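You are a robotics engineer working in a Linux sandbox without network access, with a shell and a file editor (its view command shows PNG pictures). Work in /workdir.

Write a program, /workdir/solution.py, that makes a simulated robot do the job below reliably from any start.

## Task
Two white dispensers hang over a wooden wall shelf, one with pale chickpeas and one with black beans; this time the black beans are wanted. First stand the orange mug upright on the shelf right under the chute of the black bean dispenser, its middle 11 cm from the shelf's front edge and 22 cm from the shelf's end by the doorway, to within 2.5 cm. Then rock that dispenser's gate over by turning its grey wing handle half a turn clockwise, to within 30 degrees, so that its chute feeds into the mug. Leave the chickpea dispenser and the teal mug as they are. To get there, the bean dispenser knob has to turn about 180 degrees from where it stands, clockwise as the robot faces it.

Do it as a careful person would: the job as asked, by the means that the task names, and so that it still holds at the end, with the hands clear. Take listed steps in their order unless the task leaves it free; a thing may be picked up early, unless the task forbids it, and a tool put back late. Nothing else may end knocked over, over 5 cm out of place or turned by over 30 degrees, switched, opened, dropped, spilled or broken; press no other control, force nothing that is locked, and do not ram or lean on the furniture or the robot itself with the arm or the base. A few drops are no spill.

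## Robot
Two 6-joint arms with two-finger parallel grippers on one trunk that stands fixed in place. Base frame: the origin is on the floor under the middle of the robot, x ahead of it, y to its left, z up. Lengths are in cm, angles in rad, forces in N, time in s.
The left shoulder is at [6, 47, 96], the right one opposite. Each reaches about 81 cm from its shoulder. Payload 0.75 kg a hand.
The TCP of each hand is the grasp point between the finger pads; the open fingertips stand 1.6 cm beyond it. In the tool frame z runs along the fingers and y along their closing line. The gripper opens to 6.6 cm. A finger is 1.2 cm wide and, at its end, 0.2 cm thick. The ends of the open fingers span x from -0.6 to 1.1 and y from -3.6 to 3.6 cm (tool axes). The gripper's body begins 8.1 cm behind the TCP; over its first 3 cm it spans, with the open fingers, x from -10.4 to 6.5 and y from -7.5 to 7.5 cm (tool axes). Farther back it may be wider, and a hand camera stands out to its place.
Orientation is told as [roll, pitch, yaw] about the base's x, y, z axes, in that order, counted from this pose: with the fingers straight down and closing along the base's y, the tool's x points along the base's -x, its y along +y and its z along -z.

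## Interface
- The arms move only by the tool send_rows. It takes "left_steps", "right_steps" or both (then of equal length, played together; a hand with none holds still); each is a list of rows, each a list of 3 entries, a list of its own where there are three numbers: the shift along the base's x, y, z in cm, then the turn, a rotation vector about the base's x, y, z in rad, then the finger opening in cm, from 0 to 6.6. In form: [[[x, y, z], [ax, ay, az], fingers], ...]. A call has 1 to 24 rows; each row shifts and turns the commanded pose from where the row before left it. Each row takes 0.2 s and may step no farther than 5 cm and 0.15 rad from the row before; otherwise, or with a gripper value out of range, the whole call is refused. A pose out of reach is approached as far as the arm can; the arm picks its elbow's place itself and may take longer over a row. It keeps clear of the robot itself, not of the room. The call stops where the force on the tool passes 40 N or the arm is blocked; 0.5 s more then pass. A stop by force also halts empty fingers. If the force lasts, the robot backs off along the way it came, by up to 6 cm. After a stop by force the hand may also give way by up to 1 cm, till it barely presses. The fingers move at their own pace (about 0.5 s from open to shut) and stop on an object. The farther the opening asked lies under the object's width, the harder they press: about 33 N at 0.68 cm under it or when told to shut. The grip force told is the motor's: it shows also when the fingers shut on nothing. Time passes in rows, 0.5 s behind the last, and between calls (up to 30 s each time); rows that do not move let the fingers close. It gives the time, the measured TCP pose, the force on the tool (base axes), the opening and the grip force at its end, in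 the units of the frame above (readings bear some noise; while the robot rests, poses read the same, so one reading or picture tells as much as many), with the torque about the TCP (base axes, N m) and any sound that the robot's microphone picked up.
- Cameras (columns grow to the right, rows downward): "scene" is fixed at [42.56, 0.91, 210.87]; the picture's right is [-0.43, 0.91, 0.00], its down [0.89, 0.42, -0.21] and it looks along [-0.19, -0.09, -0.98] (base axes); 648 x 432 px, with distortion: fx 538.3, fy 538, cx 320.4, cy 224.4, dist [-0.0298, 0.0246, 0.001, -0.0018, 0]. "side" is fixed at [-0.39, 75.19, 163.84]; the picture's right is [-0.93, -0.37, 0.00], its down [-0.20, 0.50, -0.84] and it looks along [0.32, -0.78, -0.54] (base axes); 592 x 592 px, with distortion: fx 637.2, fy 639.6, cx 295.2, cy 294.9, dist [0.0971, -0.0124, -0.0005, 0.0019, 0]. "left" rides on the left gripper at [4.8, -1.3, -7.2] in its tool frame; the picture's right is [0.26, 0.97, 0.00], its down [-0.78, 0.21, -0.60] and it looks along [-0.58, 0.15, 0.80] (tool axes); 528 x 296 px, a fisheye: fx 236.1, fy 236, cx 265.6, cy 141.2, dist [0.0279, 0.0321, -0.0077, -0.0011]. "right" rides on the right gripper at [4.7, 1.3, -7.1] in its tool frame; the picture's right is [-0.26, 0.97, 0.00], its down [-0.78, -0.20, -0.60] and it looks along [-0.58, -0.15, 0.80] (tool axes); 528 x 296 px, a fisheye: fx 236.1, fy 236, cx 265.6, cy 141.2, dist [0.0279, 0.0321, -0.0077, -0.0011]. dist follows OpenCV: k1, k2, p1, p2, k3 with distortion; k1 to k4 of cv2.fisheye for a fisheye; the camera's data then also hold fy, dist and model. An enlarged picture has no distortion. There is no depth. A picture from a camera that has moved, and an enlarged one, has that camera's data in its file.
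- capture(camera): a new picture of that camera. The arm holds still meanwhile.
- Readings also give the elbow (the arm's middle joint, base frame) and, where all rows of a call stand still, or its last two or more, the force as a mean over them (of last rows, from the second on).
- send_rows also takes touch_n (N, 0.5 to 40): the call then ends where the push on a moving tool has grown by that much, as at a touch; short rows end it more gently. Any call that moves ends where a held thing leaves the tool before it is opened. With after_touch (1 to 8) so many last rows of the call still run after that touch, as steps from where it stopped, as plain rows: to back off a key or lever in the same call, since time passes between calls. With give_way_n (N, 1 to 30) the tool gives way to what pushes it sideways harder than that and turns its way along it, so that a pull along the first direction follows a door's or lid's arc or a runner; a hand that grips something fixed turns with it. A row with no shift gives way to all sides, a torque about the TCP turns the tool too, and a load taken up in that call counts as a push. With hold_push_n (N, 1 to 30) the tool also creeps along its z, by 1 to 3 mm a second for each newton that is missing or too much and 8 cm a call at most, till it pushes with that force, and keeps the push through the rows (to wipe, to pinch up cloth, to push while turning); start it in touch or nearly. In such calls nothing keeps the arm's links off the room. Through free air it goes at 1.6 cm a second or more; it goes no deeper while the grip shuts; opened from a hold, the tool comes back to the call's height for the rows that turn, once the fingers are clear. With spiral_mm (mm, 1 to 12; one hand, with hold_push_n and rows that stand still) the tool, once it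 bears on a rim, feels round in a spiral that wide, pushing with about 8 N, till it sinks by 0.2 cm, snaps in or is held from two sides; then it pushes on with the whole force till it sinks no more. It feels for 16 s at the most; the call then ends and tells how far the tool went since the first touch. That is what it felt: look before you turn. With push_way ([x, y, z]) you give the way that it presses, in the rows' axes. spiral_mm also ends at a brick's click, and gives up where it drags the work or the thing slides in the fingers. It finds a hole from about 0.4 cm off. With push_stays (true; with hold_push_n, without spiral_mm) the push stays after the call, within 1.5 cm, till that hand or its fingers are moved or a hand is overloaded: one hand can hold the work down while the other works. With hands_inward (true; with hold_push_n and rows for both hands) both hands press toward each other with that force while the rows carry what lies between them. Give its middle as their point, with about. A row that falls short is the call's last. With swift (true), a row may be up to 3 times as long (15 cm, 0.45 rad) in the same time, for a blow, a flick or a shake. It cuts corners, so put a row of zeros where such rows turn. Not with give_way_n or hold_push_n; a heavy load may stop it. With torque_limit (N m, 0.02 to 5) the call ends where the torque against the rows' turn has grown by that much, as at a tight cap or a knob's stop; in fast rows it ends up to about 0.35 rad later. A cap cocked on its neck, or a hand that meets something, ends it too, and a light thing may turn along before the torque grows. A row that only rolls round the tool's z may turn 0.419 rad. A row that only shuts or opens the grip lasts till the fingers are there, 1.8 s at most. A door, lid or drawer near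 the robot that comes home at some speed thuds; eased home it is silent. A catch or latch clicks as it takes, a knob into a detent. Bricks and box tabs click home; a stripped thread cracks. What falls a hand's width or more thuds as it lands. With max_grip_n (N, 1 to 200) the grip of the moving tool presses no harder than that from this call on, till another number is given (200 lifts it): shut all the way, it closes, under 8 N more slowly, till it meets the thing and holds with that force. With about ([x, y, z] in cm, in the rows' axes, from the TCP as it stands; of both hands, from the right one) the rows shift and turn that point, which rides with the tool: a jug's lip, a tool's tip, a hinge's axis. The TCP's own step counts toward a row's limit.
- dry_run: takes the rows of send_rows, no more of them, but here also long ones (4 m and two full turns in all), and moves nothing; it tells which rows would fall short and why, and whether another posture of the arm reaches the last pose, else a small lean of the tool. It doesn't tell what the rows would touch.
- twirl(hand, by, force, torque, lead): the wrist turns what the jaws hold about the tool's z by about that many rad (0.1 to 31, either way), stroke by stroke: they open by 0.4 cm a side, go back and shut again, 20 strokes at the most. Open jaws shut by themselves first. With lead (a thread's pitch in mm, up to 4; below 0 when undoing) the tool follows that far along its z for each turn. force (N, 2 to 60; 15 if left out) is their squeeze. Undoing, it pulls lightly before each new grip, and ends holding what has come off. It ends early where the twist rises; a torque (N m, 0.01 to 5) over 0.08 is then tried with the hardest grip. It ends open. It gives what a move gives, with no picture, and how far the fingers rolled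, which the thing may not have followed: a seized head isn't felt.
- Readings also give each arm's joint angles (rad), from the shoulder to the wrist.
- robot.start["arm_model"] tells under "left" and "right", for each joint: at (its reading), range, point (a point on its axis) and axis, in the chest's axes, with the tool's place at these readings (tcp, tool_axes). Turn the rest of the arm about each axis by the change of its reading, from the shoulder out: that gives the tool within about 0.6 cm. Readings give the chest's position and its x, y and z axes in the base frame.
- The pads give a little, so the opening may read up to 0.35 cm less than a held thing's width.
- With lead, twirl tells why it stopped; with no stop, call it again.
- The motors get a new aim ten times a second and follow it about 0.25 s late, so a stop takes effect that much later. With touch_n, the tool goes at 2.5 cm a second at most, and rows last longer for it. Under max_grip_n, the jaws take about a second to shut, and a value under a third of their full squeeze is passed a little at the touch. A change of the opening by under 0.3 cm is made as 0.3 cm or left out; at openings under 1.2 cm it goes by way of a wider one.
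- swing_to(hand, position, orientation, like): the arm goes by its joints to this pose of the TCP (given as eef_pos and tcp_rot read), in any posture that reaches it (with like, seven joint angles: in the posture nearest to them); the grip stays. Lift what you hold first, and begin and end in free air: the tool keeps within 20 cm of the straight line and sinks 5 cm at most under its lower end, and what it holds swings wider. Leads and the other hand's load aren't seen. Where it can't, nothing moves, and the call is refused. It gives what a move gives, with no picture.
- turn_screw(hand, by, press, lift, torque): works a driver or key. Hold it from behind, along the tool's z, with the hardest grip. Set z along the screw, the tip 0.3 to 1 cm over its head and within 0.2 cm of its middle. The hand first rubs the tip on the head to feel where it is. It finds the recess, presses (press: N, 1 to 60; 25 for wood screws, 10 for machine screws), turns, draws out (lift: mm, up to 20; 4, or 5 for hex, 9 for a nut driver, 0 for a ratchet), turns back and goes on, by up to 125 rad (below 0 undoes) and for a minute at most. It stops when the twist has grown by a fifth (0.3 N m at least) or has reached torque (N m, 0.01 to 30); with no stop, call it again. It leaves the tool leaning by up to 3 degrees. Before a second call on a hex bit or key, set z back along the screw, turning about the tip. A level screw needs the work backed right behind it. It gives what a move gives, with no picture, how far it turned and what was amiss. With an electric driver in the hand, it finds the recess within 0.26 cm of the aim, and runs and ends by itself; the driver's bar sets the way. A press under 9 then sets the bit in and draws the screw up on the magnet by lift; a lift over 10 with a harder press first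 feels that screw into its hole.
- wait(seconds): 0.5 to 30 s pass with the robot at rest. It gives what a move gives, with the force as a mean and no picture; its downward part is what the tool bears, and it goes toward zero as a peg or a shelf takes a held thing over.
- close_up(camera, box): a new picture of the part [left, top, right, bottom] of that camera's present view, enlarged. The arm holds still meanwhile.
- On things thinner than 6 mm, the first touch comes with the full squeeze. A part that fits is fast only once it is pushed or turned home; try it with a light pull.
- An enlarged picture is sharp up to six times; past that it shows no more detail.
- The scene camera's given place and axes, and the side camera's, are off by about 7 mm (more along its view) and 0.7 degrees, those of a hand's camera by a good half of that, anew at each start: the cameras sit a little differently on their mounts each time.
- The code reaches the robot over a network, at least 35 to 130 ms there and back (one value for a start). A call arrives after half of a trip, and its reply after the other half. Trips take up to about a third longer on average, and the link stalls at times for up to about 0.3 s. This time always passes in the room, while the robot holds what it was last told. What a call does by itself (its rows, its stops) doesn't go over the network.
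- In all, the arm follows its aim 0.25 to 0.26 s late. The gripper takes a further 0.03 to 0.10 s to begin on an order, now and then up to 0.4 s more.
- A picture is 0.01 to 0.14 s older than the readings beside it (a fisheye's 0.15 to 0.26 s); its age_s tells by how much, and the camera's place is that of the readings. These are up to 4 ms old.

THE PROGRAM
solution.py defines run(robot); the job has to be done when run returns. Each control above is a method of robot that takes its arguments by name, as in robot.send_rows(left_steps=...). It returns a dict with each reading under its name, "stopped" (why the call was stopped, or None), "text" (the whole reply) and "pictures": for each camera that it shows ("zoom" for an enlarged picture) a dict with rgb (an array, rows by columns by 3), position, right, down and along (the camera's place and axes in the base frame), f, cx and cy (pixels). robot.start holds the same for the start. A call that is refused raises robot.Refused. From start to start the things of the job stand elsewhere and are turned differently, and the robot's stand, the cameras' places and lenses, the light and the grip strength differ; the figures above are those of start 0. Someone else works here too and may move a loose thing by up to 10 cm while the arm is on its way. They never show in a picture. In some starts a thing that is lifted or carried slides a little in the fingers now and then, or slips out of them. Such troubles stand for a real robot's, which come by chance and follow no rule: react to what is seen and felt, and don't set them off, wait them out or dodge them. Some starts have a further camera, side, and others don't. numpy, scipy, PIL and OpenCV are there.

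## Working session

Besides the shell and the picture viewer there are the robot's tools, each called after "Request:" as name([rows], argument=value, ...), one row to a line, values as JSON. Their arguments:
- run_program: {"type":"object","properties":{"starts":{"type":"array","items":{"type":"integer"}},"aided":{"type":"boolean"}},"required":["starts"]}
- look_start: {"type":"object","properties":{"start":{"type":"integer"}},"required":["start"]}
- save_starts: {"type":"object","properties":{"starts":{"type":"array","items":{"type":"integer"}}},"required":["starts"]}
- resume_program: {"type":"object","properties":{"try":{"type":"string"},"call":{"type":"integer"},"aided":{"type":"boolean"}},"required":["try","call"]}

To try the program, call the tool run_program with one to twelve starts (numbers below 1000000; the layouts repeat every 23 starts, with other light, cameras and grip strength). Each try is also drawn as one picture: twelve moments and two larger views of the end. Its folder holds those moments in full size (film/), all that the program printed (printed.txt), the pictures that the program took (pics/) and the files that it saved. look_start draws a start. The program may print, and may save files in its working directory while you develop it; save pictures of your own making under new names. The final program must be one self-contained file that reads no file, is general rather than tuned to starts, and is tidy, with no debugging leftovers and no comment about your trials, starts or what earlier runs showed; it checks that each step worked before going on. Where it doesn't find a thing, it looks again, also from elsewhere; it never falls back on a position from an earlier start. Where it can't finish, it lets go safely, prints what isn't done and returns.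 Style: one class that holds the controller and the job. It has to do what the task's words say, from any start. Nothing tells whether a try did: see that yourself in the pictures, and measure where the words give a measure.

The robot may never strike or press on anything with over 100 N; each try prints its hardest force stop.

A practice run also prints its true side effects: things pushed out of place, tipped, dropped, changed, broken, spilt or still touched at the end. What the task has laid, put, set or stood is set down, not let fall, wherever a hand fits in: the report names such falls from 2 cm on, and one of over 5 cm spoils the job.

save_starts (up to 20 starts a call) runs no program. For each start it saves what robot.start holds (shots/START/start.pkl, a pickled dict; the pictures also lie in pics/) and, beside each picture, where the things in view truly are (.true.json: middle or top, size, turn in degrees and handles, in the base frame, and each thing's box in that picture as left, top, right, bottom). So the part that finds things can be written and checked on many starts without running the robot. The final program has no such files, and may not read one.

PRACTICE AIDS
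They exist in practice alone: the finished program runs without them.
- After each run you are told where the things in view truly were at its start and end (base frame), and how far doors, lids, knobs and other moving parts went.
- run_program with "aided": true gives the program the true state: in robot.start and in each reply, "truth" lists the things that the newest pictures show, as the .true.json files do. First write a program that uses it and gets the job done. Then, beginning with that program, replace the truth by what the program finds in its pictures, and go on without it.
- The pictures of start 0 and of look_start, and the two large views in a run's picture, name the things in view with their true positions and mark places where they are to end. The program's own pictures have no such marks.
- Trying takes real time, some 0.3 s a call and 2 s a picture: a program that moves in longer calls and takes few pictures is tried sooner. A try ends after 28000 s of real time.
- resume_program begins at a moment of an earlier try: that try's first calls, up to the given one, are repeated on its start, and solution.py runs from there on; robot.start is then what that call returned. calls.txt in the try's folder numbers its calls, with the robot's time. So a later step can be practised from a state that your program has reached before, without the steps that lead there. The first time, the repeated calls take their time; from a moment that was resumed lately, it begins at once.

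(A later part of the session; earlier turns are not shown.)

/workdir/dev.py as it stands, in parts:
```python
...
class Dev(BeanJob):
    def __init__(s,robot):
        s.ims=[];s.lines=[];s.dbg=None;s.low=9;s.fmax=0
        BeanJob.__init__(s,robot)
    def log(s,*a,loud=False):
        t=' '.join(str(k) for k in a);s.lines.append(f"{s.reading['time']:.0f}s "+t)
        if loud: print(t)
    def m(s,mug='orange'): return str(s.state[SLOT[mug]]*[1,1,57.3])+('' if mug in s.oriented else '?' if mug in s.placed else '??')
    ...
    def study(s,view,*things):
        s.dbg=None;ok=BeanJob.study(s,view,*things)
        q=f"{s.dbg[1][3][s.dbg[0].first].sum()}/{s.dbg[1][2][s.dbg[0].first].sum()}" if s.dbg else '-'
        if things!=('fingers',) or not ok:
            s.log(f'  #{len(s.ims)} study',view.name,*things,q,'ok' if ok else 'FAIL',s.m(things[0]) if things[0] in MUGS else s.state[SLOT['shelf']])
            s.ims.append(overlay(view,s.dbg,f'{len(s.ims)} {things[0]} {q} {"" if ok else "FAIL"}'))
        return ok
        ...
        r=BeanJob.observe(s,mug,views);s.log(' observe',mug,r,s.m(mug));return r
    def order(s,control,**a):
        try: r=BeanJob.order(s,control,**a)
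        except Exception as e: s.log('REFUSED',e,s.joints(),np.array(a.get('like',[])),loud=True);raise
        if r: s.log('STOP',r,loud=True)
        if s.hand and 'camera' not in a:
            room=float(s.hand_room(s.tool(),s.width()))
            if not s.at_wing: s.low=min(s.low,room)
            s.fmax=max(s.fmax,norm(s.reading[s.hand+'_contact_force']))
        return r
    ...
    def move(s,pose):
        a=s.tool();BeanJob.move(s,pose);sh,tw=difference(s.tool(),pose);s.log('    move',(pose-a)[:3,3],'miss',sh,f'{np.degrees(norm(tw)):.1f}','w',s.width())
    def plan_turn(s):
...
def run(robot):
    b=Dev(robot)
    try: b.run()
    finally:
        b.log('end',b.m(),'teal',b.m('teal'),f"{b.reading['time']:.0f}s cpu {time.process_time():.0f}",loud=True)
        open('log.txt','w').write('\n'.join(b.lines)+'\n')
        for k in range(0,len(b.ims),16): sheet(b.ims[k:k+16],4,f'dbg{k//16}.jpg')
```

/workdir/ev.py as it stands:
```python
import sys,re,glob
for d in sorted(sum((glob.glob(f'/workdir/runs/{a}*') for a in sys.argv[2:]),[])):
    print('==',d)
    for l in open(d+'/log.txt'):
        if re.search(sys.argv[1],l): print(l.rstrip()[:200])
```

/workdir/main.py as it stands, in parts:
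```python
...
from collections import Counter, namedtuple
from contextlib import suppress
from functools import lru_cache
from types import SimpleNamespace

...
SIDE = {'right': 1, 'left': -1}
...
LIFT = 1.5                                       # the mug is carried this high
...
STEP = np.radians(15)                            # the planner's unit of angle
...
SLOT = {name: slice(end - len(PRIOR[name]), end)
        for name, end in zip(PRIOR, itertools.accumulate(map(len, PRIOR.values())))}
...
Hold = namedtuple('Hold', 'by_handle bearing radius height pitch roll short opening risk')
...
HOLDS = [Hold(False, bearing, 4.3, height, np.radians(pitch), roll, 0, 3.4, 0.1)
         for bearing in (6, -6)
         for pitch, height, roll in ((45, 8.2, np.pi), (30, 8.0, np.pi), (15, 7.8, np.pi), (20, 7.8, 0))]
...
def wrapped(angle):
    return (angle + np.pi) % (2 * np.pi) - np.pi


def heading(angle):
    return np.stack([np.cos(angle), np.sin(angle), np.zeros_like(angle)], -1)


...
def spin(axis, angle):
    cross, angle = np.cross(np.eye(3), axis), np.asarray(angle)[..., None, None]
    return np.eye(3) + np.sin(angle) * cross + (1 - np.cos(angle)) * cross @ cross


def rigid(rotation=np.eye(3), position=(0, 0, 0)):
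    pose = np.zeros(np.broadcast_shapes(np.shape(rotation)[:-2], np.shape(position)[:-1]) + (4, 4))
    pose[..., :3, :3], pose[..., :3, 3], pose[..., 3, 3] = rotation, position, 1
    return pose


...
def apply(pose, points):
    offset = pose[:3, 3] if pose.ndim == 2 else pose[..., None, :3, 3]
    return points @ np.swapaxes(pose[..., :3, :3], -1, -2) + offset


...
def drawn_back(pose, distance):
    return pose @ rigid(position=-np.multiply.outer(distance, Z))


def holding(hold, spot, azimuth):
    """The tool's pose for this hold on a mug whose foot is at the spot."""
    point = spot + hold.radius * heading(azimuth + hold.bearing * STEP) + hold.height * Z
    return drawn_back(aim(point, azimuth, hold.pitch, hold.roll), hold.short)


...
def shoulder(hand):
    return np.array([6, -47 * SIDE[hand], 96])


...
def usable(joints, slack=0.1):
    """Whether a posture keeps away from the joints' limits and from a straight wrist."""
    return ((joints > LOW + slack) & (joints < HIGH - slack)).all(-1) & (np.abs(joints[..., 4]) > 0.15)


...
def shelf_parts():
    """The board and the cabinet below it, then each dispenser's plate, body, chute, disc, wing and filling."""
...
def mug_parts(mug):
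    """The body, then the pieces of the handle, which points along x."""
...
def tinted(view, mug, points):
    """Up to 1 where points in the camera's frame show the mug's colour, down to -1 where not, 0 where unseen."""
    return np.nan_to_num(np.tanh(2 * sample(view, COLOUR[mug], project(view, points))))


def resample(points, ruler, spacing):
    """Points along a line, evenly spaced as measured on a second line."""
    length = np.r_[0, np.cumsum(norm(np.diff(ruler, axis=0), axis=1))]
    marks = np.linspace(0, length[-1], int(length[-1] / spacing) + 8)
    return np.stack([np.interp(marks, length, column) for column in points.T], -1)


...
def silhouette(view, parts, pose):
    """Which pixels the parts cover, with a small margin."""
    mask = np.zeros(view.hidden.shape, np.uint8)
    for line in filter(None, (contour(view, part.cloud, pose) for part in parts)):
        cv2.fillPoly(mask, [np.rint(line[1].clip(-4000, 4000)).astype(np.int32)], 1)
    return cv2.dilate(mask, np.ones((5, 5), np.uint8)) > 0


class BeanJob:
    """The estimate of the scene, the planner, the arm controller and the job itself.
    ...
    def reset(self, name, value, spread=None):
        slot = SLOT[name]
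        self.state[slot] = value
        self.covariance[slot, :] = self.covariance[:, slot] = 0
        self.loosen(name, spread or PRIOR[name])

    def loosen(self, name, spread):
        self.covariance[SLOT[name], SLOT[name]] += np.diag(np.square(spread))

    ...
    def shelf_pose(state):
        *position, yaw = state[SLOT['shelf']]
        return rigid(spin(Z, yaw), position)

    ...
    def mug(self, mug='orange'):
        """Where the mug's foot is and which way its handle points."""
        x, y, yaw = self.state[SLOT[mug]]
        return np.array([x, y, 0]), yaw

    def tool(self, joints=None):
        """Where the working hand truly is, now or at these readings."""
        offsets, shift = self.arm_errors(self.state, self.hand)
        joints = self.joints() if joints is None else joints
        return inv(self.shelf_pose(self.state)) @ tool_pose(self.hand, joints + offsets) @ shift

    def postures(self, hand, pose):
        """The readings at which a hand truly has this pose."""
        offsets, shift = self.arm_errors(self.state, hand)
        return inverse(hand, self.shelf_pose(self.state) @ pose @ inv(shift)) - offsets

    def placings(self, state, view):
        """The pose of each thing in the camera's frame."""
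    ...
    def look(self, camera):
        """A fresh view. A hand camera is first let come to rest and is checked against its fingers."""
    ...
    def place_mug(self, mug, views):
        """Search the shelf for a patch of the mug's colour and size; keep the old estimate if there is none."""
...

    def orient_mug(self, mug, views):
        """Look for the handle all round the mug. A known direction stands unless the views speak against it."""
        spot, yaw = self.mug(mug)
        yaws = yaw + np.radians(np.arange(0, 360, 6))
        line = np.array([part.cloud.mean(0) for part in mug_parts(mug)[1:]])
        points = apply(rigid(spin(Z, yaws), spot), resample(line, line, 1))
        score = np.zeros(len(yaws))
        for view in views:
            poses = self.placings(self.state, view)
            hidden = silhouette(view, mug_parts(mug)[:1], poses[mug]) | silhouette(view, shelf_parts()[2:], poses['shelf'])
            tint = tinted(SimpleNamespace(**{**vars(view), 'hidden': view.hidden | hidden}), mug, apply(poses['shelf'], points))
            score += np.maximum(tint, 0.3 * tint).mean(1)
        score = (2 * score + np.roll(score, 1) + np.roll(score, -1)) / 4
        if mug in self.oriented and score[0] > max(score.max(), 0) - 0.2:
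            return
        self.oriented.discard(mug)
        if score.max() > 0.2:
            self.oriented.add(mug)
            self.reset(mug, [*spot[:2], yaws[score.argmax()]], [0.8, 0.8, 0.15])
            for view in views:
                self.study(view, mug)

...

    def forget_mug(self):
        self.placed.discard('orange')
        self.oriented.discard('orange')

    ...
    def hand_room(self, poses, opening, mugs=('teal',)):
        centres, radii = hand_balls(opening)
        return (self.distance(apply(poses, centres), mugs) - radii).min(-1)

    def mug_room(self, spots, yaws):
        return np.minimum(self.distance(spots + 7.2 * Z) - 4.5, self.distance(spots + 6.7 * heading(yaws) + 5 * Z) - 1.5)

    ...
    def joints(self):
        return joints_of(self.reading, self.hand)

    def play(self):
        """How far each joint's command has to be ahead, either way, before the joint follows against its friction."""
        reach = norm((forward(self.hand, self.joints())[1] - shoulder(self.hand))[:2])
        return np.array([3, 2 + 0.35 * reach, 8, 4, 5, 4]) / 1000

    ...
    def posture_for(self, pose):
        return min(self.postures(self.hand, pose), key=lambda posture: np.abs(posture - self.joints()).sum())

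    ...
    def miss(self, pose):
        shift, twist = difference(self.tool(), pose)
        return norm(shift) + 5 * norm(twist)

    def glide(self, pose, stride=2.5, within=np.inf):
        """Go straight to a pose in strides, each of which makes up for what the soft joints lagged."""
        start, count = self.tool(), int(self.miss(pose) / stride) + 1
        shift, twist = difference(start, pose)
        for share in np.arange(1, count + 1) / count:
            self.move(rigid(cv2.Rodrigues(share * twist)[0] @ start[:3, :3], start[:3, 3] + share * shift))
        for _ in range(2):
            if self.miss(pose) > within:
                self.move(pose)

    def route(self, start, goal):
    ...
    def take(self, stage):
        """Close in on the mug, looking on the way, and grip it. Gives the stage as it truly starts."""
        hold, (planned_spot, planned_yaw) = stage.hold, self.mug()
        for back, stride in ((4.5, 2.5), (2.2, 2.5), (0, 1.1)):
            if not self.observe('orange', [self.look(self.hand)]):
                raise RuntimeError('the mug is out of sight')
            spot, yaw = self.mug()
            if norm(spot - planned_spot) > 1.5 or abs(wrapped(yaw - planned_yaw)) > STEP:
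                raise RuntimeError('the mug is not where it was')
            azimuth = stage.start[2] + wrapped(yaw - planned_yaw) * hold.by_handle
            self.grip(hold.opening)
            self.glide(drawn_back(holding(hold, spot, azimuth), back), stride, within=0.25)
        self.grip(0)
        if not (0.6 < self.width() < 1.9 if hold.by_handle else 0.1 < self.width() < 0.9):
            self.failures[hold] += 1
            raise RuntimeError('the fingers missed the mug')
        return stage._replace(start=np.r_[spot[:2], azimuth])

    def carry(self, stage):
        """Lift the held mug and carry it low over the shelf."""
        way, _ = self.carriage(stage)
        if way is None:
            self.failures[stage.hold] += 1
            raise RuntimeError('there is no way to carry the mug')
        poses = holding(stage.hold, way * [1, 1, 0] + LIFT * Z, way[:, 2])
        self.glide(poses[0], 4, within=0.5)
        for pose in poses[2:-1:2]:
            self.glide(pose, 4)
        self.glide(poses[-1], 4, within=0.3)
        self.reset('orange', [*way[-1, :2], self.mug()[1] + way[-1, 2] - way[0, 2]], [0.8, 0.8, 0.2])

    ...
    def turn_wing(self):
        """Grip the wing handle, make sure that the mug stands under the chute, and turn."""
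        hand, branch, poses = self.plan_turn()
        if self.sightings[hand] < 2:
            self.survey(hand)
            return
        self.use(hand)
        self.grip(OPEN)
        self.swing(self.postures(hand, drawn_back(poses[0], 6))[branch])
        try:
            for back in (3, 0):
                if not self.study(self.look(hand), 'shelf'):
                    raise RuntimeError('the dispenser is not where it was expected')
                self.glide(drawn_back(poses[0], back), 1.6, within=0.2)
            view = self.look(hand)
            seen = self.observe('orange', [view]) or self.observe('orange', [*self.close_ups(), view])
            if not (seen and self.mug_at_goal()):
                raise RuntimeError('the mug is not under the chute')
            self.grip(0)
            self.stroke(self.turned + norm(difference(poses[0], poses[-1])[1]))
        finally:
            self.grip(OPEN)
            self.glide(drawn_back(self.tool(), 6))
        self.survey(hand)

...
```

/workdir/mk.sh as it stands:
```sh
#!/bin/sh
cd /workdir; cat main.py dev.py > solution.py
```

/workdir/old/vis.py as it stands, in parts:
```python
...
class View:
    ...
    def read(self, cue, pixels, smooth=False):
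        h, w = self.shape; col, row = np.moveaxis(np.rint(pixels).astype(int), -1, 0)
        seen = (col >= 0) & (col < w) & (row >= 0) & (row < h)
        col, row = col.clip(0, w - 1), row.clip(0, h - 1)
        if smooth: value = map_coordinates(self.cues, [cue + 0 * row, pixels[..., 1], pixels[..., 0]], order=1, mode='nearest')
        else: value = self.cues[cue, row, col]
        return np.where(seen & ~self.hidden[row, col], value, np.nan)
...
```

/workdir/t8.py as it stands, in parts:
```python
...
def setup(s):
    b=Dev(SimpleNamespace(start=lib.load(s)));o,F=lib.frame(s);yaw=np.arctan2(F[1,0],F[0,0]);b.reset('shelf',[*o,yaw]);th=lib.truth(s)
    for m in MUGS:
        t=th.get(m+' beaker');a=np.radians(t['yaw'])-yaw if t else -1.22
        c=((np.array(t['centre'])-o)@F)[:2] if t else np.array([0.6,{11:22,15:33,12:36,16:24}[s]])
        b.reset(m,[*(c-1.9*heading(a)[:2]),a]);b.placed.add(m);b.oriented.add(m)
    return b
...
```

Request:
run_program(starts=[10,15])

```text
start 10: the program ran to its end; ended at 114 s after 91 calls; force stops 0; side effects: none; picture: runs/018_start10/film.png
truly, at the start (base frame, cm): orange beaker middle [57.9, 3.3, 100.3], turned 90.0 degrees; dispenser shelf top [52.4, 9.0, 96.0], turned 90.0 degrees; bean dispenser knob middle [48.2, -5.0, 116.5], turned to 0.0 degrees (shut 0.0, open 360.0); chickpea dispenser knob middle [48.2, 25.0, 116.5], turned to 0.0 degrees (shut 0.0, open 360.0); teal beaker middle [51.5, 23.3, 100.3], turned -70.0 degrees
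truly, at the end (base frame, cm): orange beaker middle [54.9, -4.2, 100.3], turned 52.0 degrees; dispenser shelf top [52.4, 9.0, 96.0], turned 90.0 degrees; bean dispenser knob middle [48.2, -5.0, 116.5], turned to 178.4 degrees (shut 0.0, open 360.0); chickpea dispenser knob middle [48.2, 25.0, 116.5], turned to 0.0 degrees (shut 0.0, open 360.0); teal beaker middle [51.5, 23.3, 100.3], turned -70.0 degrees
truly, parts that move: bean dispenser knob turns from 0 (shut) to 360 (open) degrees: 0 at the start, -0.4 to 178.4 on the way, 178.4 at the end; chickpea dispenser knob turns from 0 (shut) to 360 (open) degrees: 0 at the start, 0 to 0 on the way, 0 at the end; top left odds drawer slides from 0 (shut) to 188 (open) mm: 0 at the start, 0 to 0 on the way, 0 at the end; top right odds drawer slides from 0 (shut) to 188 (open) mm: 0 at the start, 0 to 0 on the way, 0 at the end
took [ 3.79  6.29 85.37] 2.2 L0 h-90/62n 1>-44@-0,-1 w 0.86 room 1.1 F 21
  released w 0.86 room 1.2 F 26
wing left [-0.36 -0.6  51.78] w 1.01 [-7.58 -0.08 20.44]
  turned 179 w 1.01 F 27
end [-0.32 -0.63 52.4 ] teal [ -3.06  30.06 289.91] 114s cpu 17

start 15: the program ran to its end; ended at 86 s after 63 calls; force stops 0; side effects: none; picture: runs/018_start15/film.png
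truly, at the start (base frame, cm): orange beaker middle [63.3, -2.6, 100.3], turned 45.0 degrees; bean dispenser knob middle [55.3, -5.8, 116.5], turned to 0.0 degrees (shut 0.0, open 360.0)
truly, at the end (base frame, cm): orange beaker middle [68.8, -1.4, 100.3], turned 45.0 degrees; dispenser shelf top [68.2, 1.1, 96.0], turned 45.0 degrees; bean dispenser knob middle [55.3, -5.8, 116.5], turned to 0.0 degrees (shut 0.0, open 360.0)
truly, parts that move: bean dispenser knob turns from 0 (shut) to 360 (open) degrees: 0 at the start, 0 to 0 on the way, 0 at the end; chickpea dispenser knob turns from 0 (shut) to 360 (open) degrees: 0 at the start, 0 to 0 on the way, 0 at the end; top left odds drawer slides from 0 (shut) to 188 (open) mm: 0 at the start, 0 to 0 on the way, 0 at the end; top right odds drawer slides from 0 (shut) to 188 (open) mm: 0 at the start, 0 to 0 on the way, 0 at the end
  released w 6.59 room 8.1 F 23
Looking again: the mug is not where it was.
Looking again: no grip gets the mug from where it stands to the chute.
Looking again: no grip gets the mug from where it stands to the chute.
Looking again: no grip gets the mug from where it stands to the chute.
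Looking again: no grip gets the mug from where it stands to the chute.
Looking again: no grip gets the mug from where it stands to the chute.
Looking again: no grip gets the mug from where it stands to the chute.
Looking again: no grip gets the mug from where it stands to the chute.
Looking again: no grip gets the mug from where it stands to the chute.
Looking again: no grip gets the mug from where it stands to the chute.
Not done: the orange mug is not known to stand under the bean chute.
Not done: the wing handle has turned 0 of 180 degrees.
end [ 0.61 10.79 91.01]?? teal [ -0.03  34.4  292.14] 86s cpu 39
```

```bash
cd /workdir && python ev.py 'move|took|released|observe orange|plan' 018_start10 | cut -c1-150; python ev.py 'move|took|released|observe orange|plan' 018_start15 | head -20;  python ev.py 'took|released|observe orange|plan' 016_start15 | head -20
```

```text
== /workdir/runs/018_start10
0s  observe orange True [ 3.9   6.56 89.  ]
0s plan [ 3.9   6.56 88.99] 3.2 L0 h-90/62n -1>-31@-0,-1 3s
13s  observe orange True [ 3.91  6.4  90.25]
17s  observe orange True [ 3.98  6.29 91.45]
17s plan [ 3.98  6.29 91.45] 2.2 L0 h-90/62n 1>-44@-0,-1 3s
26s  observe orange True [ 3.96  6.29 89.33]
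29s     move [1.69 0.18 0.05] miss [0.2  0.13 0.95] 1.4 w 2.59
30s     move [1.89 0.3  1.  ] miss [-0.06  0.13  0.06] 0.2 w 2.59
31s     move [1.63 0.31 0.12] miss [-0.   -0.06  0.13] 0.3 w 2.59
32s     move [1.69 0.12 0.18] miss [-0.09 -0.25  0.23] 0.5 w 2.59
33s     move [-0.09 -0.25  0.23] miss [-0.08  0.35 -0.32] 0.9 w 2.59
34s     move [-0.08  0.35 -0.32] miss [-0.06 -0.21  0.29] 0.5 w 2.59
35s  observe orange True [ 4.05  6.28 87.31]
37s     move [ 1.2  -0.07 -0.39] miss [ 0.15 -0.09  0.06] 0.3 w 2.59
38s     move [ 1.35 -0.17 -0.33] miss [ 0.01  0.11 -0.11] 0.6 w 2.59
39s  observe orange True [ 3.79  6.29 85.37]
40s     move [ 0.63  0.   -0.34] miss [-0.02  0.08  0.18] 0.4 w 2.59
42s     move [ 0.61  0.09 -0.16] miss [-0.06  0.04 -0.08] 0.5 w 2.59
42s     move [ 0.57  0.04 -0.41] miss [ 0.02 -0.12  0.08] 0.5 w 2.59
44s took [ 3.79  6.29 85.37] 2.2 L0 h-90/62n 1>-44@-0,-1 w 0.86 room 1.1 F 21
45s     move [-0.07 -0.1   1.51] miss [-0.11 -0.17  0.42] 0.8 w 0.86
46s     move [-0.11 -0.17  0.42] miss [ 0.04 -0.01  0.16] 0.3 w 0.86
47s     move [-0.42 -0.78  0.16] miss [ 0.1   0.05 -0.54] 0.6 w 0.86
48s     move [-0.36 -0.72 -0.54] miss [-0.01 -0.05  0.15] 0.2 w 0.86
48s     move [-0.46 -0.81  0.15] miss [ 0.06  0.06 -0.1 ] 0.5 w 0.86
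50s     move [-0.41 -0.73 -0.1 ] miss [ 0.02 -0.06  0.07] 0.3 w 0.86
51s     move [-0.45 -0.85  0.07] miss [-0.04  0.09  0.04] 0.5 w 0.86
52s     move [-0.51 -0.7   0.04] miss [-0.09 -0.07  0.08] 0.2 w 0.86
53s     move [ 1.13 -1.08  0.08] miss [-0.04  0.06  0.22] 0.6 w 0.86
54s     move [ 1.08 -1.32  0.22] miss [ 0.09 -0.12 -0.08] 0.7 w 0.86
56s     move [ 1.04 -1.85 -0.08] miss [-0.03  0.14 -0.  ] 0.5 w 0.86
57s     move [ 0.   0.  -0.7] miss [-0.03 -0.05  0.01] 0.2 w 0.86
58s     move [ 0.   0.  -0.7] miss [ 0.03 -0.06 -0.04] 0.3 w 0.86
60s     move [-0.95  0.92  0.71] miss [-0.03  0.08  0.07] 0.2 w 2.56
61s     move [-0.97  1.01  0.78] miss [ 0.02 -0.03 -0.07] 0.4 w 2.56
62s     move [-0.93  0.89  0.64] miss [-0.03  0.05 -0.19] 0.3 w 2.56
63s     move [-0.97  0.98  0.52] miss [-0.02 -0.01 -0.15] 0.6 w 2.56
63s   released w 0.86 room 1.2 F 26
65s  observe orange True [-0.42 -0.53 50.66]
65s turn plan left 1 37 [ 1.  0. -0.] [[ 1.19  0.82  0.6   1.68 -1.23  1.4 ]
76s     move [1.01 0.12 0.41] miss [ 0.04  0.12 -0.08] 0.4 w 6.55
77s     move [1.05 0.24 0.33] miss [0.1  0.1  0.14] 0.2 w 6.55
78s     move [1.11 0.22 0.55] miss [-0.1  -0.    0.19] 0.3 w 6.55
79s     move [-0.1  -0.    0.19] miss [-0.1  -0.08 -0.09] 0.3 w 6.55
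82s     move [ 1.45 -0.03 -0.09] miss [ 0.03 -0.07 -0.04] 0.5 w 6.55
83s     move [ 1.48 -0.1  -0.14] miss [ 0.01  0.09 -0.09] 0.7 w 6.55
84s  observe orange True [-0.36 -0.6  51.78]
98s     move [-2.    0.03  0.05] miss [0.07 0.25 0.16] 0.5 w 6.55
100s     move [-1.93  0.28  0.21] miss [-0.02 -0.03 -0.03] 0.2 w 6.55
101s     move [-2.02  0.    0.02] miss [ 0.09 -0.1  -0.15] 0.3 w 6.55
106s  observe orange True [-0.32 -0.63 52.4 ]
== /workdir/runs/018_start15
0s  observe orange True [-2.41  6.14 89.56]
0s plan [-2.41  6.14 89.56] 3.0 L0 h-90/62n -0>45@-2,4 2s
9s  observe orange True [-2.41  6.04 88.99]
13s  observe orange True [-2.42  5.99 89.13]
13s plan [-2.42  5.99 89.13] 2.7 L0 h-90/70f -1>-1@-6,4 2s
21s  observe orange True [ 0.85 10.52 89.8 ]
24s     move [-1.29  0.04  0.76] miss [-0.08  0.1   0.44] 0.2 w 2.59
25s     move [-1.37  0.14  1.2 ] miss [0.01 0.04 0.08] 0.3 w 2.59
27s     move [-1.28  0.07  0.84] miss [-0.05 -0.11 -0.23] 0.2 w 2.59
28s     move [-1.34 -0.07  0.54] miss [ 0.09 -0.06 -0.25] 0.2 w 2.59
28s   released w 6.59 room 8.1 F 23
34s  observe orange False [ 0.58 10.83 -3.5 ]?
34s  observe orange True [ 0.68 10.85 90.34]
39s  observe orange False [ 0.61 10.83 -0.27]?
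39s  observe orange True [ 0.69 10.85 90.58]
45s  observe orange False [ 0.48 10.86  0.27]?
45s  observe orange True [ 0.66 10.86 90.28]
51s  observe orange False [ 0.73 10.77 -2.2 ]?
51s  observe orange True [ 0.69 10.85 90.46]
== /workdir/runs/016_start15
0s  observe orange True [-2.41  6.14 89.54]
0s plan [-2.41  6.14 89.54] 3.0 L0 h-90/62n -0>45@-2,4 2s
9s  observe orange True [-2.44  6.02 89.44]
12s  observe orange True [-2.47  6.   89.26]
12s plan [-2.47  6.   89.26] 2.7 L0 h-90/70f -1>-1@-6,4 2s
21s  observe orange True [-4.47 -3.34 85.69]
27s   released w 6.59 room 6.3 F 23
33s  observe orange True [-4.79 -2.74 85.99]
33s plan [-4.79 -2.74 85.99] 1.4 L0 h-75/70f -19>-4@0,-1 2s
41s  observe orange True [-4.74 -2.79 85.93]
49s  observe orange True [-4.72 -2.72 86.29]
53s  observe orange True [-4.78 -2.67 86.  ]
56s took [-4.78 -2.67 86.  ] 1.4 L0 h-75/70f -19>-4@0,-1 w 0.93 room 3.9 F 26
74s   released w 0.93 room 1.4 F 34
76s  observe orange True [ -1.33   1.07 134.83]
76s plan [ -1.33   1.07 134.83] 1.0 L0 h-15/70f -30>-30@1,-1 1s
82s  observe orange True [ -1.31   1.1  134.75]
89s  observe orange True [ -1.21   1.12 134.59]
92s  observe orange True [ -1.22   1.16 134.77]
```

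View /workdir/runs/018_start15/film.png

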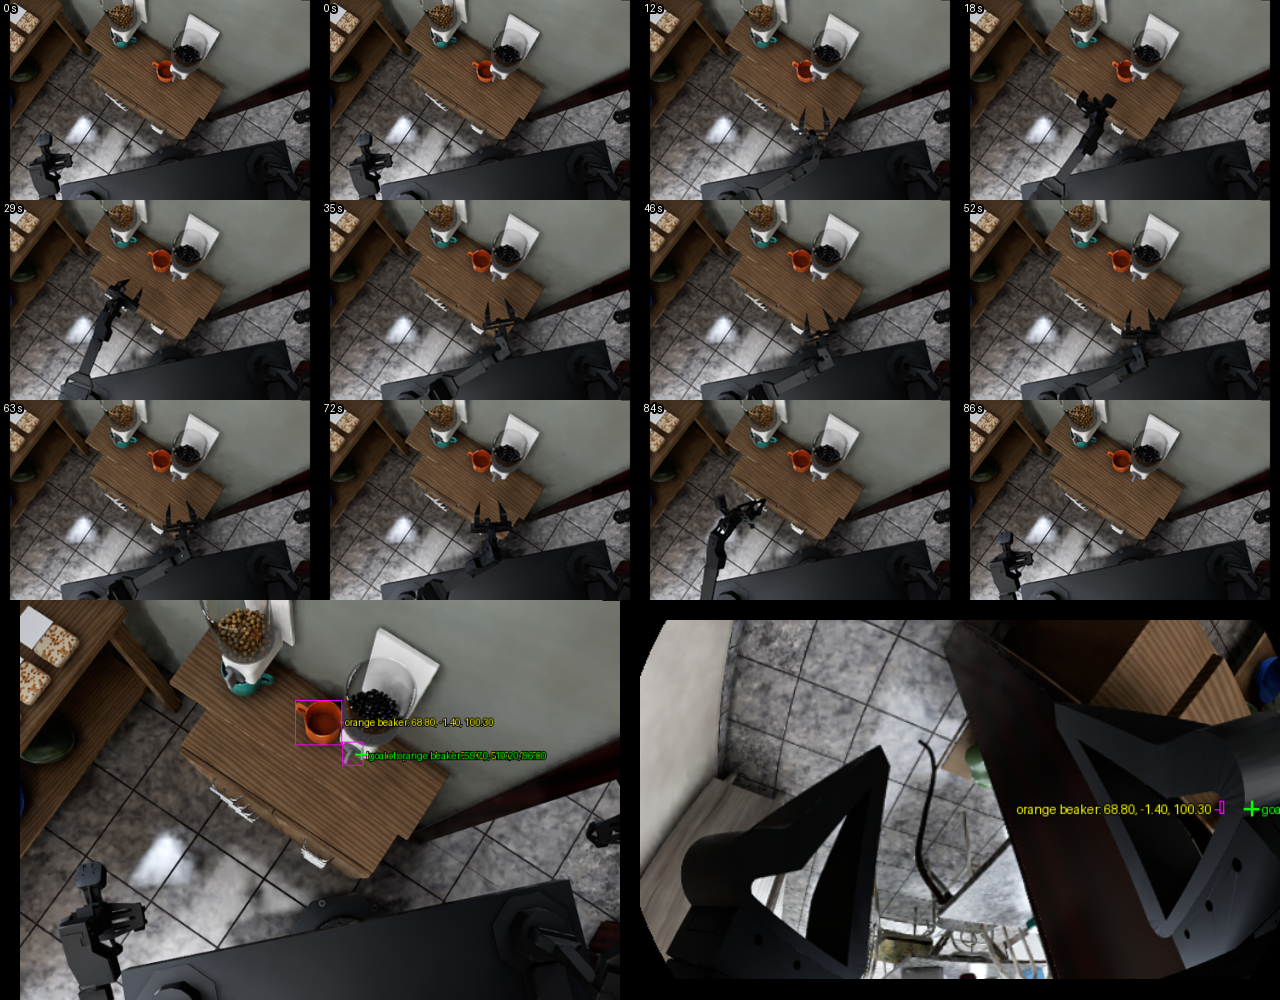

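```bash
cd /workdir && cat > t9.py <<'E'
exec(open('/workdir/t8.py').read().split('def one')[0])
def first(b,holds=None):
    "best room of any first grip"
    here,yaw=b.mug();now,steps=round(yaw/STEP),np.arange(-8,9);az=yaw+(steps-now)*STEP;best=-9
    for hold in holds or HOLDS:
        bearings=[hold.bearing] if hold.by_handle else range(hold.bearing+3,hold.bearing+22)
        ok=np.any([(steps+k)%24==now%24 for k in bearings],0)
        if not ok.any(): continue
        pose=holding(hold,here,az[ok]);poses=np.array([pose,rigid(position=LIFT*Z)@pose,drawn_back(pose,5)])
        j=np.array([b.postures(h,poses) for h in SIDE]);able=(usable(j).all(2)&(np.ptp(j,axis=2).max(-1)<1)).any((0,1))
        if able.any(): best=max(best,b.hand_room(poses[:,able],hold.opening).min(0).max())
    return best
def samples(b,n,seed):
    rng=np.random.default_rng(seed);o=b.state[SLOT['orange']].copy();out=[]
    while len(out)<n:
        p=o[:2]+rng.uniform(4,10)*heading(rng.uniform(0,6.3))[:2];sp=np.r_[p,0]
        if p[0]>-7.5 and b.mug_room(sp,o[2])>0.2: out.append(p)
    return o,out
def one(s):
    b=setup(s);o,P=samples(b,60,s);r=[];F=b.shelf_pose(b.state)
    for p in P: b.state[SLOT['orange']][:2]=p;r.append(first(b))
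    r=np.array(r);d=[round(norm((apply(F,np.r_[o[:2],0])-shoulder(h))[:2])) for h in ('left','right')]
    return f'{s} yaw {np.degrees(b.state[3]):.0f} chute {F[:2,3].round()} mug {(o*[1,1,57.3]).round()} dist {d} none {(r<-8).mean():.2f} blocked {((r>-8)&(r<.5)).mean():.2f} tight {((r>=.5)&(r<1.5)).mean():.2f}',(r<.5).mean()
if __name__=='__main__':
    with Pool(2) as p: R=p.map(one,range(23))
    print('\n'.join(r[0] for r in R));print(np.mean([r[1] for r in R]))
E
time python t9.py; python ev.py 'plan \[|not where' 014 016_start7 016_start11 016_start12 016_start18 012 013| cut -c1-100
```

```text
0 yaw 0 chute [ 49. -15.] mug [-7. 11. 90.] dist [62, 56] none 0.00 blocked 0.00 tight 0.00
1 yaw 0 chute [ 54. -10.] mug [-5. 15. 90.] dist [60, 67] none 0.00 blocked 0.00 tight 0.00
2 yaw 0 chute [49.  5.] mug [-2. 19. 90.] dist [47, 82] none 0.00 blocked 0.02 tight 0.10
3 yaw 0 chute [ 54. -10.] mug [-2.  7. 90.] dist [68, 64] none 0.00 blocked 0.00 tight 0.00
4 yaw 0 chute [54. -5.] mug [-5. 17. 90.] dist [55, 73] none 0.00 blocked 0.00 tight 0.02
5 yaw 0 chute [49.  5.] mug [-1. 17. 90.] dist [49, 81] none 0.00 blocked 0.00 tight 0.00
6 yaw 0 chute [54.  0.] mug [-1. 18. 90.] dist [55, 81] none 0.00 blocked 0.03 tight 0.02
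7 yaw 0 chute [ 54. -15.] mug [ 1. 15. 90.] dist [68, 68] none 0.00 blocked 0.05 tight 0.02
8 yaw 0 chute [ 49. -15.] mug [-7. 16. 90.] dist [58, 60] none 0.00 blocked 0.00 tight 0.00
9 yaw 0 chute [49. -5.] mug [-7. 15. 90.] dist [52, 68] none 0.00 blocked 0.00 tight 0.00
10 yaw 0 chute [54. -5.] mug [ 4.  6. 90.] dist [69, 71] none 0.00 blocked 0.00 tight 0.00
11 yaw -45 chute [ 59. -10.] mug [-8.  3. 90.] dist [70, 67] none 0.07 blocked 0.15 tight 0.12
12 yaw -45 chute [ 59. -59.] mug [ 3.  8. 90.] dist [120, 62] none 0.00 blocked 0.08 tight 0.08
13 yaw 0 chute [ 54. -10.] mug [-5. 16. 90.] dist [59, 69] none 0.00 blocked 0.02 tight 0.03
14 yaw 0 chute [49. -5.] mug [ 1. 18. 90.] dist [56, 75] none 0.00 blocked 0.00 tight 0.03
15 yaw -45 chute [ 59. -10.] mug [-2.  6. 90.] dist [76, 71] none 0.25 blocked 0.20 tight 0.02
16 yaw 0 chute [ 59. -10.] mug [-8. -5. 90.] dist [77, 55] none 0.00 blocked 0.00 tight 0.00
17 yaw 0 chute [ 54. -10.] mug [-4. 12. 90.] dist [63, 65] none 0.00 blocked 0.00 tight 0.00
18 yaw 0 chute [ 49. -15.] mug [ 4. 18. 90.] dist [64, 68] none 0.00 blocked 0.08 tight 0.08
19 yaw 0 chute [ 54. -10.] mug [-2. 13. 90.] dist [64, 68] none 0.00 blocked 0.00 tight 0.00
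20 yaw 0 chute [ 54. -10.] mug [-3. 16. 90.] dist [61, 70] none 0.00 blocked 0.00 tight 0.02
21 yaw 0 chute [ 54. -10.] mug [-2. 16. 90.] dist [62, 70] none 0.00 blocked 0.02 tight 0.05
22 yaw 0 chute [54. -5.] mug [-5. 14. 90.] dist [57, 71] none 0.00 blocked 0.00 tight 0.00
0.04202898550724638
== /workdir/runs/012_start1
real	0m40.316s
user	1m16.080s
sys	0m0.231s
Traceback (most recent call last):
  File "/workdir/ev.py", line 4, in <module>
    for l in open(d+'/log.txt'):
             ~~~~^^^^^^^^^^^^^^
FileNotFoundError: [Errno 2] No such file or directory: '/workdir/runs/012_start1/log.txt'
```

```bash
cd /workdir && python ev.py 'plan \[' 014 016_start7 016_start11 016_start12 016_start18 | cut -c1-100; cat > t10.py <<'E'
exec(open('/workdir/t9.py').read().split('def one')[0])
for s in (11,15,18,12):
    b=setup(s);o=b.state[SLOT['orange']].copy();print(s,o,b.m('teal'),' y from 24 to -12')
    for x in np.arange(4,-9,-1.5):
        line=''
        for y in np.arange(28,-13,-1.5):
            b.state[SLOT['orange']][:2]=x,y
            if norm(o[:2]-[x,y])>10.5: line+=' ';continue
            if b.mug_room(np.array([x,y,0]),o[2])<.1: line+='#';continue
            r=first(b);line+='x' if r<-8 else 'b' if r<.5 else str(min(int(r),9))
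        print(f'{x:5.1f} {line}')
E
python t10.py
```

```text
== /workdir/runs/014_start1
0s plan [-5.27 14.62 89.55] 1.7 L0 h-60/70f -30>-0@1,-1 2s
14s plan [-5.45 14.66 88.24] 1.3 L0 h-60/70f -32>-2@1,-1 2s
== /workdir/runs/014_start14
0s plan [ 1.21 18.17 90.13] 2.7 L0 rim-90/30f -15>30@-6,20 2s
14s plan [ 1.   18.29 88.87] 2.3 L0 rim-90/30f -16>29@-6,20 2s
28s plan [-5.33 24.79 87.83] 1.7 L0 h-75/70f -17>-2@0,-1 3s
102s plan [  0.28   0.42 121.03] 1.1 L0 h-30/55f -29>-29@1,-1 3s
== /workdir/runs/016_start11
0s plan [-7.67  2.69 89.56] 1.8 L0 h-75/70f -15>-0@1,-1 2s
13s plan [-7.75  2.66 89.12] 1.3 L0 h-60/70f -31>-1@1,-1 2s
35s plan [-4.31 -2.72 91.69] 2.3 L0 h-60/70f -28>2@-6,4 2s
79s plan [ -6.46   3.95 122.36] 1.1 L0 h-15/70f -43>-28@1,-1 1s
== /workdir/runs/016_start12
0s plan [ 3.27  7.96 88.25] 2.7 R0 h-90/62n -2>-32@-0,-1 2s
12s plan [ 3.16  7.81 90.67] 2.2 R0 h-90/62n 1>-29@-0,-1 2s
== /workdir/runs/016_start18
0s plan [ 3.7  17.56 92.18] 2.8 L0 rim-90/45f -13>-13@-6,12 3s
16s plan [ 3.59 17.47 90.63] 2.4 L0 rim-90/45f -14>1@-6,20 2s
55s plan [ -5.94  19.9  101.99] 1.2 L0 h-45/70f -33>-18@1,-1 3s
== /workdir/runs/016_start7
0s plan [ 1.14 15.16 91.01] 4.5 L0 h-90/55f 1>31@-2,16 3s
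16s plan [ 0.92 15.18 89.79] 4.2 L0 h-90/55f -0>15@-6,8 3s
53s plan [ -5.98   7.89 102.75] 1.2 L0 h-45/70f -32>-17@1,-1 2sTraceback (most recent call last):
  File "/workdir/t10.py", line 1, in <module>
    exec(open('/workdir/t9.py').read().split('def one')[0])
    ~~~~^^^^^^^^^^^^^^^^^^^^^^^^^^^^^^^^^^^^^^^^^^^^^^^^^^^
  File "<string>", line 1
    exec(open('/workdir/t8.py').read().split('
                                             ^
SyntaxError: unterminated string literal (detected at line 1)
```

```bash
cd /workdir && python - <<'E'
t8=open('t8.py').read().split('def one')[0];t9=open('t9.py').read().split('\n',1)[1].split('def one')[0]
open('off.py','w').write(t8+t9)
s=open('t10.py').read().split('\n',1)[1];open('t10.py','w').write("exec(open('/workdir/off.py').read())\n"+s)
s=open('t9.py').read();open('t9.py','w').write("exec(open('/workdir/off.py').read())\n"+s[s.rindex('def one'):])
E
python t10.py; python ev.py 'observe orange' 014_start14 016_start11 016_start18 016_start7| cut -c1-100 | awk 'NR<70' | paste - - 
```

```text
11 [-7.64  2.7   1.57] [ -0.05  23.78 -69.91]  y from 24 to -12
  4.0                             
  2.5                 bbb         
  1.0              #xxbbbbb       
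 -0.5             #xxxbb2bb12     
 -2.0            #b0123333332     
 -3.5            b022333333334    
 -5.0            b123333333334    
 -6.5           11233333333345    
 -8.0           22333333333456    
15 [-2.34  6.02  1.57] [ -0.05  34.78 -69.91]  y from 24 to -12
  4.0           xxxxxxbbbbb       
  2.5          xxxxxxxbbbbb       
  1.0          xxxxxxxbbbbb1      
 -0.5         xxxxbxxxbb2bb1      
 -2.0         xbbb3333333333      
 -3.5         13333333333333      
 -5.0         33333333333333      
 -6.5          3333333333333      
 -8.0          333333333333       
18 [ 3.5  17.5   1.57] [ -0.05  40.59 -70.01]  y from 24 to -12
  4.0  #bb0b11122333              
  2.5  ##b0b13233333              
  1.0  ##b1233343333              
 -0.5  #122333443433              
 -2.0   23334445454               
 -3.5   23445556565               
 -5.0    455666666                
 -6.5      66666                  
 -8.0                             
12 [3.25 7.93 1.57] [ -0.05  37.78 -69.91]  y from 24 to -12
  4.0        bbbb3333332221       
  2.5        1b103333333221       
  1.0        13233333333221       
 -0.5        2433333333332        
 -2.0         434333333333        
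 -3.5          4543333333         
 -5.0           65443333          
 -6.5            66543            
 -8.0                             
== /workdir/runs/014_start14	0s  observe orange True [ 1.21 18.17 90.13]
10s  observe orange True [ 1.03 18.24 89.73]	14s  observe orange True [ 1.   18.29 88.87]
21s  observe orange False [-4.82 24.58  1.65]?	28s  observe orange False [-5.58 24.86 -0.59]?
28s  observe orange True [-5.33 24.79 87.83]	43s  observe orange True [-5.46 24.74 87.92]
48s  observe orange True [-5.41 24.51 88.23]	52s  observe orange True [-5.49 24.33 88.02]
79s  observe orange True [  0.38  -0.1  121.94]	95s  observe orange True [  0.21   0.39 121.46]
102s  observe orange True [  0.28   0.42 121.03]	116s  observe orange True [  0.34   0.65 122.46]
121s  observe orange True [  0.39   0.6  122.73]	124s  observe orange True [  0.36   0.66 122.81]
148s  observe orange True [  0.79  -0.41 122.74]	163s  observe orange True [  0.63  -0.72 121.9 ]
182s  observe orange True [  0.74  -0.7  121.72]	202s  observe orange True [  0.57  -0.84 121.76]
218s  observe orange True [  0.68  -0.72 122.14]	== /workdir/runs/016_start11
0s  observe orange True [-7.67  2.69 89.57]	9s  observe orange True [-7.82  2.67 88.94]
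13s  observe orange True [-7.75  2.66 89.12]	22s  observe orange True [-4.34 -2.97 89.44]
35s  observe orange True [-4.31 -2.72 91.69]	46s  observe orange True [-4.44 -2.64 91.67]
51s  observe orange True [-4.35 -2.52 91.84]	54s  observe orange True [-4.4  -2.48 91.8 ]
79s  observe orange True [ -6.46   3.95 122.36]	86s  observe orange True [ -6.39   4.02 122.22]
91s  observe orange True [ -6.31   4.04 121.95]	96s  observe orange True [ -6.3    4.16 121.95]
121s  observe orange True [  0.91  -0.86 135.69]	134s  observe orange True [  0.77  -1.13 134.46]
156s  observe orange True [  0.85  -1.2  134.77]	== /workdir/runs/016_start18
0s  observe orange True [ 3.7  17.55 92.17]	12s  observe orange True [ 3.48 17.51 90.64]
16s  observe orange True [ 3.59 17.47 90.63]	24s  observe orange True [ 3.46 17.5  89.56]
30s  observe orange True [ 3.46 17.36 89.18]	32s  observe orange True [ 3.48 17.34 89.32]
55s  observe orange True [ -5.94  19.9  101.99]	68s  observe orange True [ -5.89  19.85 102.06]
73s  observe orange True [ -5.77  19.77 102.73]	77s  observe orange True [ -5.79  19.76 103.09]
103s  observe orange True [  0.54  -0.98 115.25]	116s  observe orange True [  0.43  -0.66 115.68]
120s  observe orange True [  0.43  -0.68 114.47]	132s  observe orange True [  0.38  -0.7  114.65]
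154s  observe orange True [  0.39  -0.66 114.24]	== /workdir/runs/016_start7
0s  observe orange True [ 1.14 15.16 91.01]	12s  observe orange True [ 0.91 15.19 90.43]
16s  observe orange True [ 0.92 15.18 89.79]	23s  observe orange True [ 0.93 15.14 89.73]
28s  observe orange True [ 0.93 15.17 89.72]	31s  observe orange True [ 0.91 15.13 89.87]
53s  observe orange True [ -5.98   7.89 102.75]	61s  observe orange True [ -5.73   7.7  103.52]
67s  observe orange True [ -5.66   7.61 103.74]	70s  observe orange True [ -5.64   7.65 104.12]
93s  observe orange True [  0.23  -0.86 110.24]	105s  observe orange True [  0.02  -0.61 109.35]
108s  observe orange True [ -0.01  -0.59 109.29]	120s  observe orange True [ -0.07  -0.62 108.67]
142s  observe orange True [ -0.    -0.58 108.78]	
```

```bash
cd /workdir && cat > t11.py <<'E'
exec(open('/workdir/off.py').read())
import pickle
def fam(kind,pitch,roll,height,short):
    if kind=='rim': return [Hold(False,b,4.3,height,np.radians(pitch),roll,0,3.4,.1) for b in (6,-6)]
    return [Hold(True,12+k,7.5,height,np.radians(pitch),roll,max(short,.07*abs(k)),max(2.6,4.2-.4*abs(k)),0) for k in range(-6,7)]
C=[('h',p,r,h,s) for p in (40,48,55,62,66,70,74,78,84) for r in (0,np.pi) for h in (4.7,5.3) for s in (0,.9)]+[('rim',p,r,h,0) for p,h in ((52,8.4),(60,8.6),(35,8.1),(45,8.2)) for r in (0,np.pi)]
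def one(s):
    b=setup(s);o,P=samples(b,90,s);out=[]
    for p in P:
        b.state[SLOT['orange']][:2]=p;r=first(b)
        if r<1.2: out.append((s,p,r,[first(b,fam(*c)) for c in C]))
    return out
if __name__=='__main__':
    with Pool(2) as p: R=sum(p.map(one,[11,15,12,18,7,2,6,21,13],1),[])
    pickle.dump((C,R),open('cover.pkl','wb'))
    cur=np.array([r[2] for r in R]);M=np.array([r[3] for r in R]);print(len(R),(cur<.5).sum())
    for i in range(7):
        sc=np.clip(np.maximum(M,cur[:,None]),-.0,1.5).sum(0);k=sc.argmax();cur=np.maximum(cur,M[:,k]);print(C[k],'left <.5:',(cur<.5).sum(),'<1',(cur<1).sum(),'none',(cur<-8).sum())
    for r,c in zip(R,cur):
        if c<.5: print(r[0],r[1].round(1),round(c,1),end=' | ')
E
time python t11.py
```

```text
126 89
('rim', 60, 3.141592653589793, 8.6, 0) left <.5: 56 <1 58 none 22
('h', 84, 3.141592653589793, 4.7, 0.9) left <.5: 33 <1 40 none 15
('h', 70, 0, 4.7, 0.9) left <.5: 33 <1 37 none 15
('h', 74, 0, 5.3, 0.9) left <.5: 33 <1 37 none 15
('rim', 60, 0, 8.6, 0) left <.5: 33 <1 37 none 15
('h', 40, 0, 4.7, 0) left <.5: 33 <1 37 none 15
('h', 40, 0, 4.7, 0) left <.5: 33 <1 37 none 15
11 [1.6 4.3] -1.6 | 11 [0.6 4.8] -1.1 | 11 [0.7 4.6] -1.3 | 11 [-1.5 10.6] -0.2 | 11 [1.8 5.4] -1.7 | 11 [1.  7.4] -1.7 | 11 [0.6 0.6] 0.3 | 15 [3.5 7.7] -2.8 | 15 [ 2.2 11.9] -9.0 | 15 [0.9 3.4] -1.6 | 15 [2.7 2.8] -1.6 | 15 [ 0.5 11.5] -9.0 | 15 [ 3.6 -0.2] -0.2 | 15 [ 2.6 -0. ] -0.1 | 15 [-0.2 13.7] -9.0 | 15 [ 0.5 10.8] -9.0 | 15 [ 0.5 11.6] -9.0 | 15 [ 2. 13.] -9.0 | 15 [ 3.8 10.2] -9.0 | 15 [ 2.  11.9] -9.0 | 15 [ 2.6 14.4] -9.0 | 15 [2.3 0.3] -0.4 | 15 [ 1.2 15.3] -9.0 | 15 [ 4. -0.] -0.4 | 15 [ 0.2 13.7] -9.0 | 15 [1.5 4.8] -1.1 | 15 [3.1 1.5] -1.3 | 15 [ 4.1 12.2] -9.0 | 15 [ 1.5 10.4] -9.0 | 15 [2.  1.1] -0.7 | 15 [ 1.5 15.2] -9.0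 | 15 [3.6 3.9] -1.6 | 15 [ 1.2 11.4] -9.0 | 
real	0m55.131s
user	1m46.296s
sys	0m0.099s
```

```bash
cd /workdir && python - <<'E'
s=open('main.py').read()
def rep(a,b):
    global s
    assert s.count(a)==1,(s.count(a),a)
    s=s.replace(a,b)
a=s.index('    def orient_mug(');b=s.index('    def forget_mug(')
s=s[:a]+'''    def handle_evidence(self, mug, views):
        """Directions all round the mug, from the one believed on, and how much the views show a handle in each."""
        spot, yaw = self.mug(mug)
        yaws = yaw + np.radians(np.arange(0, 360, 6))
        line = np.array([part.cloud.mean(0) for part in mug_parts(mug)[1:]])
        points, score = apply(rigid(spin(Z, yaws), spot), resample(line, line, 1)), np.zeros(len(yaws))
        for view in map(copy, views):
            poses = self.placings(self.state, view)
            view.hidden = (view.hidden | silhouette(view, mug_parts(mug)[:1], poses[mug])
                           | silhouette(view, shelf_parts()[2:], poses['shelf']))
            tint = tinted(view, mug, apply(poses['shelf'], points))
            score += np.maximum(tint, 0.3 * tint).mean(1)
        return yaws, (2 * score + np.roll(score, 1) + np.roll(score, -1)) / 4

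    def orient_mug(self, mug, views):
        yaws, score = self.handle_evidence(mug, views)
        if score.max() < 0.25:
            return False
        self.oriented.add(mug)
        self.reset(mug, [*self.mug(mug)[0][:2], yaws[score.argmax()]], [0.8, 0.8, 0.15])
        for view in views:
            self.study(view, mug)
        return True

    def follow_mug(self, mug, views):
        """Refine a mug's estimate. Tells whether the views show the mug and its handle about where they were."""
        self.loosen(mug, [0.3, 0.3, 0.04])
        if mug not in self.oriented or not self.study(views[-1], mug, 'shelf'):
            return False
        _, score = self.handle_evidence(mug, views)
        return score[0] > max(score.max(), 0) - 0.2

    def observe(self, mug, views):
        """Follow a mug, or else search for it. Tells whether it was seen and its handle is known."""
        return self.follow_mug(mug, views) or self.place_mug(mug, views) and self.orient_mug(mug, views)

'''+s[b:]
rep('from contextlib import suppress\n','from contextlib import suppress\nfrom copy import copy\n')
rep('''            if not self.observe('orange', [self.look(self.hand)]):
                raise RuntimeError('the mug is out of sight')
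            spot, yaw = self.mug()
            if norm(spot - planned_spot) > 1.5 or abs(wrapped(yaw - planned_yaw)) > STEP:
''','''            seen = self.follow_mug('orange', [self.look(self.hand)])
            spot, yaw = self.mug()
            if not seen or norm(spot - planned_spot) > 1.5 or abs(wrapped(yaw - planned_yaw)) > STEP:
''')
rep('''        if not self.observe('orange', [self.look(self.hand)]):
            self.forget_mug()
''','''        if not self.follow_mug('orange', [self.look(self.hand)]):
            self.forget_mug()
''')
rep('''    def glide(self, pose, stride=2.5, within=np.inf):''','''    def glide(self, pose, stride=2.5):''')
rep('''        for _ in range(2):
            if self.miss(pose) > within:
                self.move(pose)
''','''        if self.miss(pose) > 0.45:
            self.move(pose)
''')
rep(', stride, within=0.25)',', stride)')
rep('''        self.glide(poses[0], 4, within=0.5)
        for pose in poses[2:-1:2]:
            self.glide(pose, 4)
        self.glide(poses[-1], 4, within=0.3)
''','''        for pose in poses[::2]:
            self.glide(pose)
''')
rep(', 1.6, within=0.2)',', 1.6)')
open('main.py','w').write(s)
d=open('dev.py').read()
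d=d.replace('''        a=s.tool();BeanJob.move(s,pose);sh''','''        a=s.tool();q=s.joints();e=s.posture_for(pose);l=s.lead.copy();pl=s.play();BeanJob.move(s,pose);s.moves.append((q,e,l,pl,s.joints(),s.opening,s.reading['time']));sh''')
d=d.replace("s.ims=[];","s.moves=[];s.ims=[];").replace("        open('log.txt'","        import pickle;pickle.dump(b.moves,open('moves.pkl','wb'))\n        open('log.txt'")
d=d.replace('''    def order(s,control''','''    def follow_mug(s,mug,views):
        r=BeanJob.follow_mug(s,mug,views);s.log(' follow',mug,r,s.m(mug));return r
    def handle_evidence(s,mug,views):
        y,c=BeanJob.handle_evidence(s,mug,views);s.log('   evidence',mug,f'{c[0]:.2f} max {c.max():.2f} at {np.degrees(y[c.argmax()])%360:.0f}');return y,c
    def order(s,control''')
open('dev.py','w').write(d)
E
sh mk.sh; python -c "import solution"
```

```text
(no output)
```

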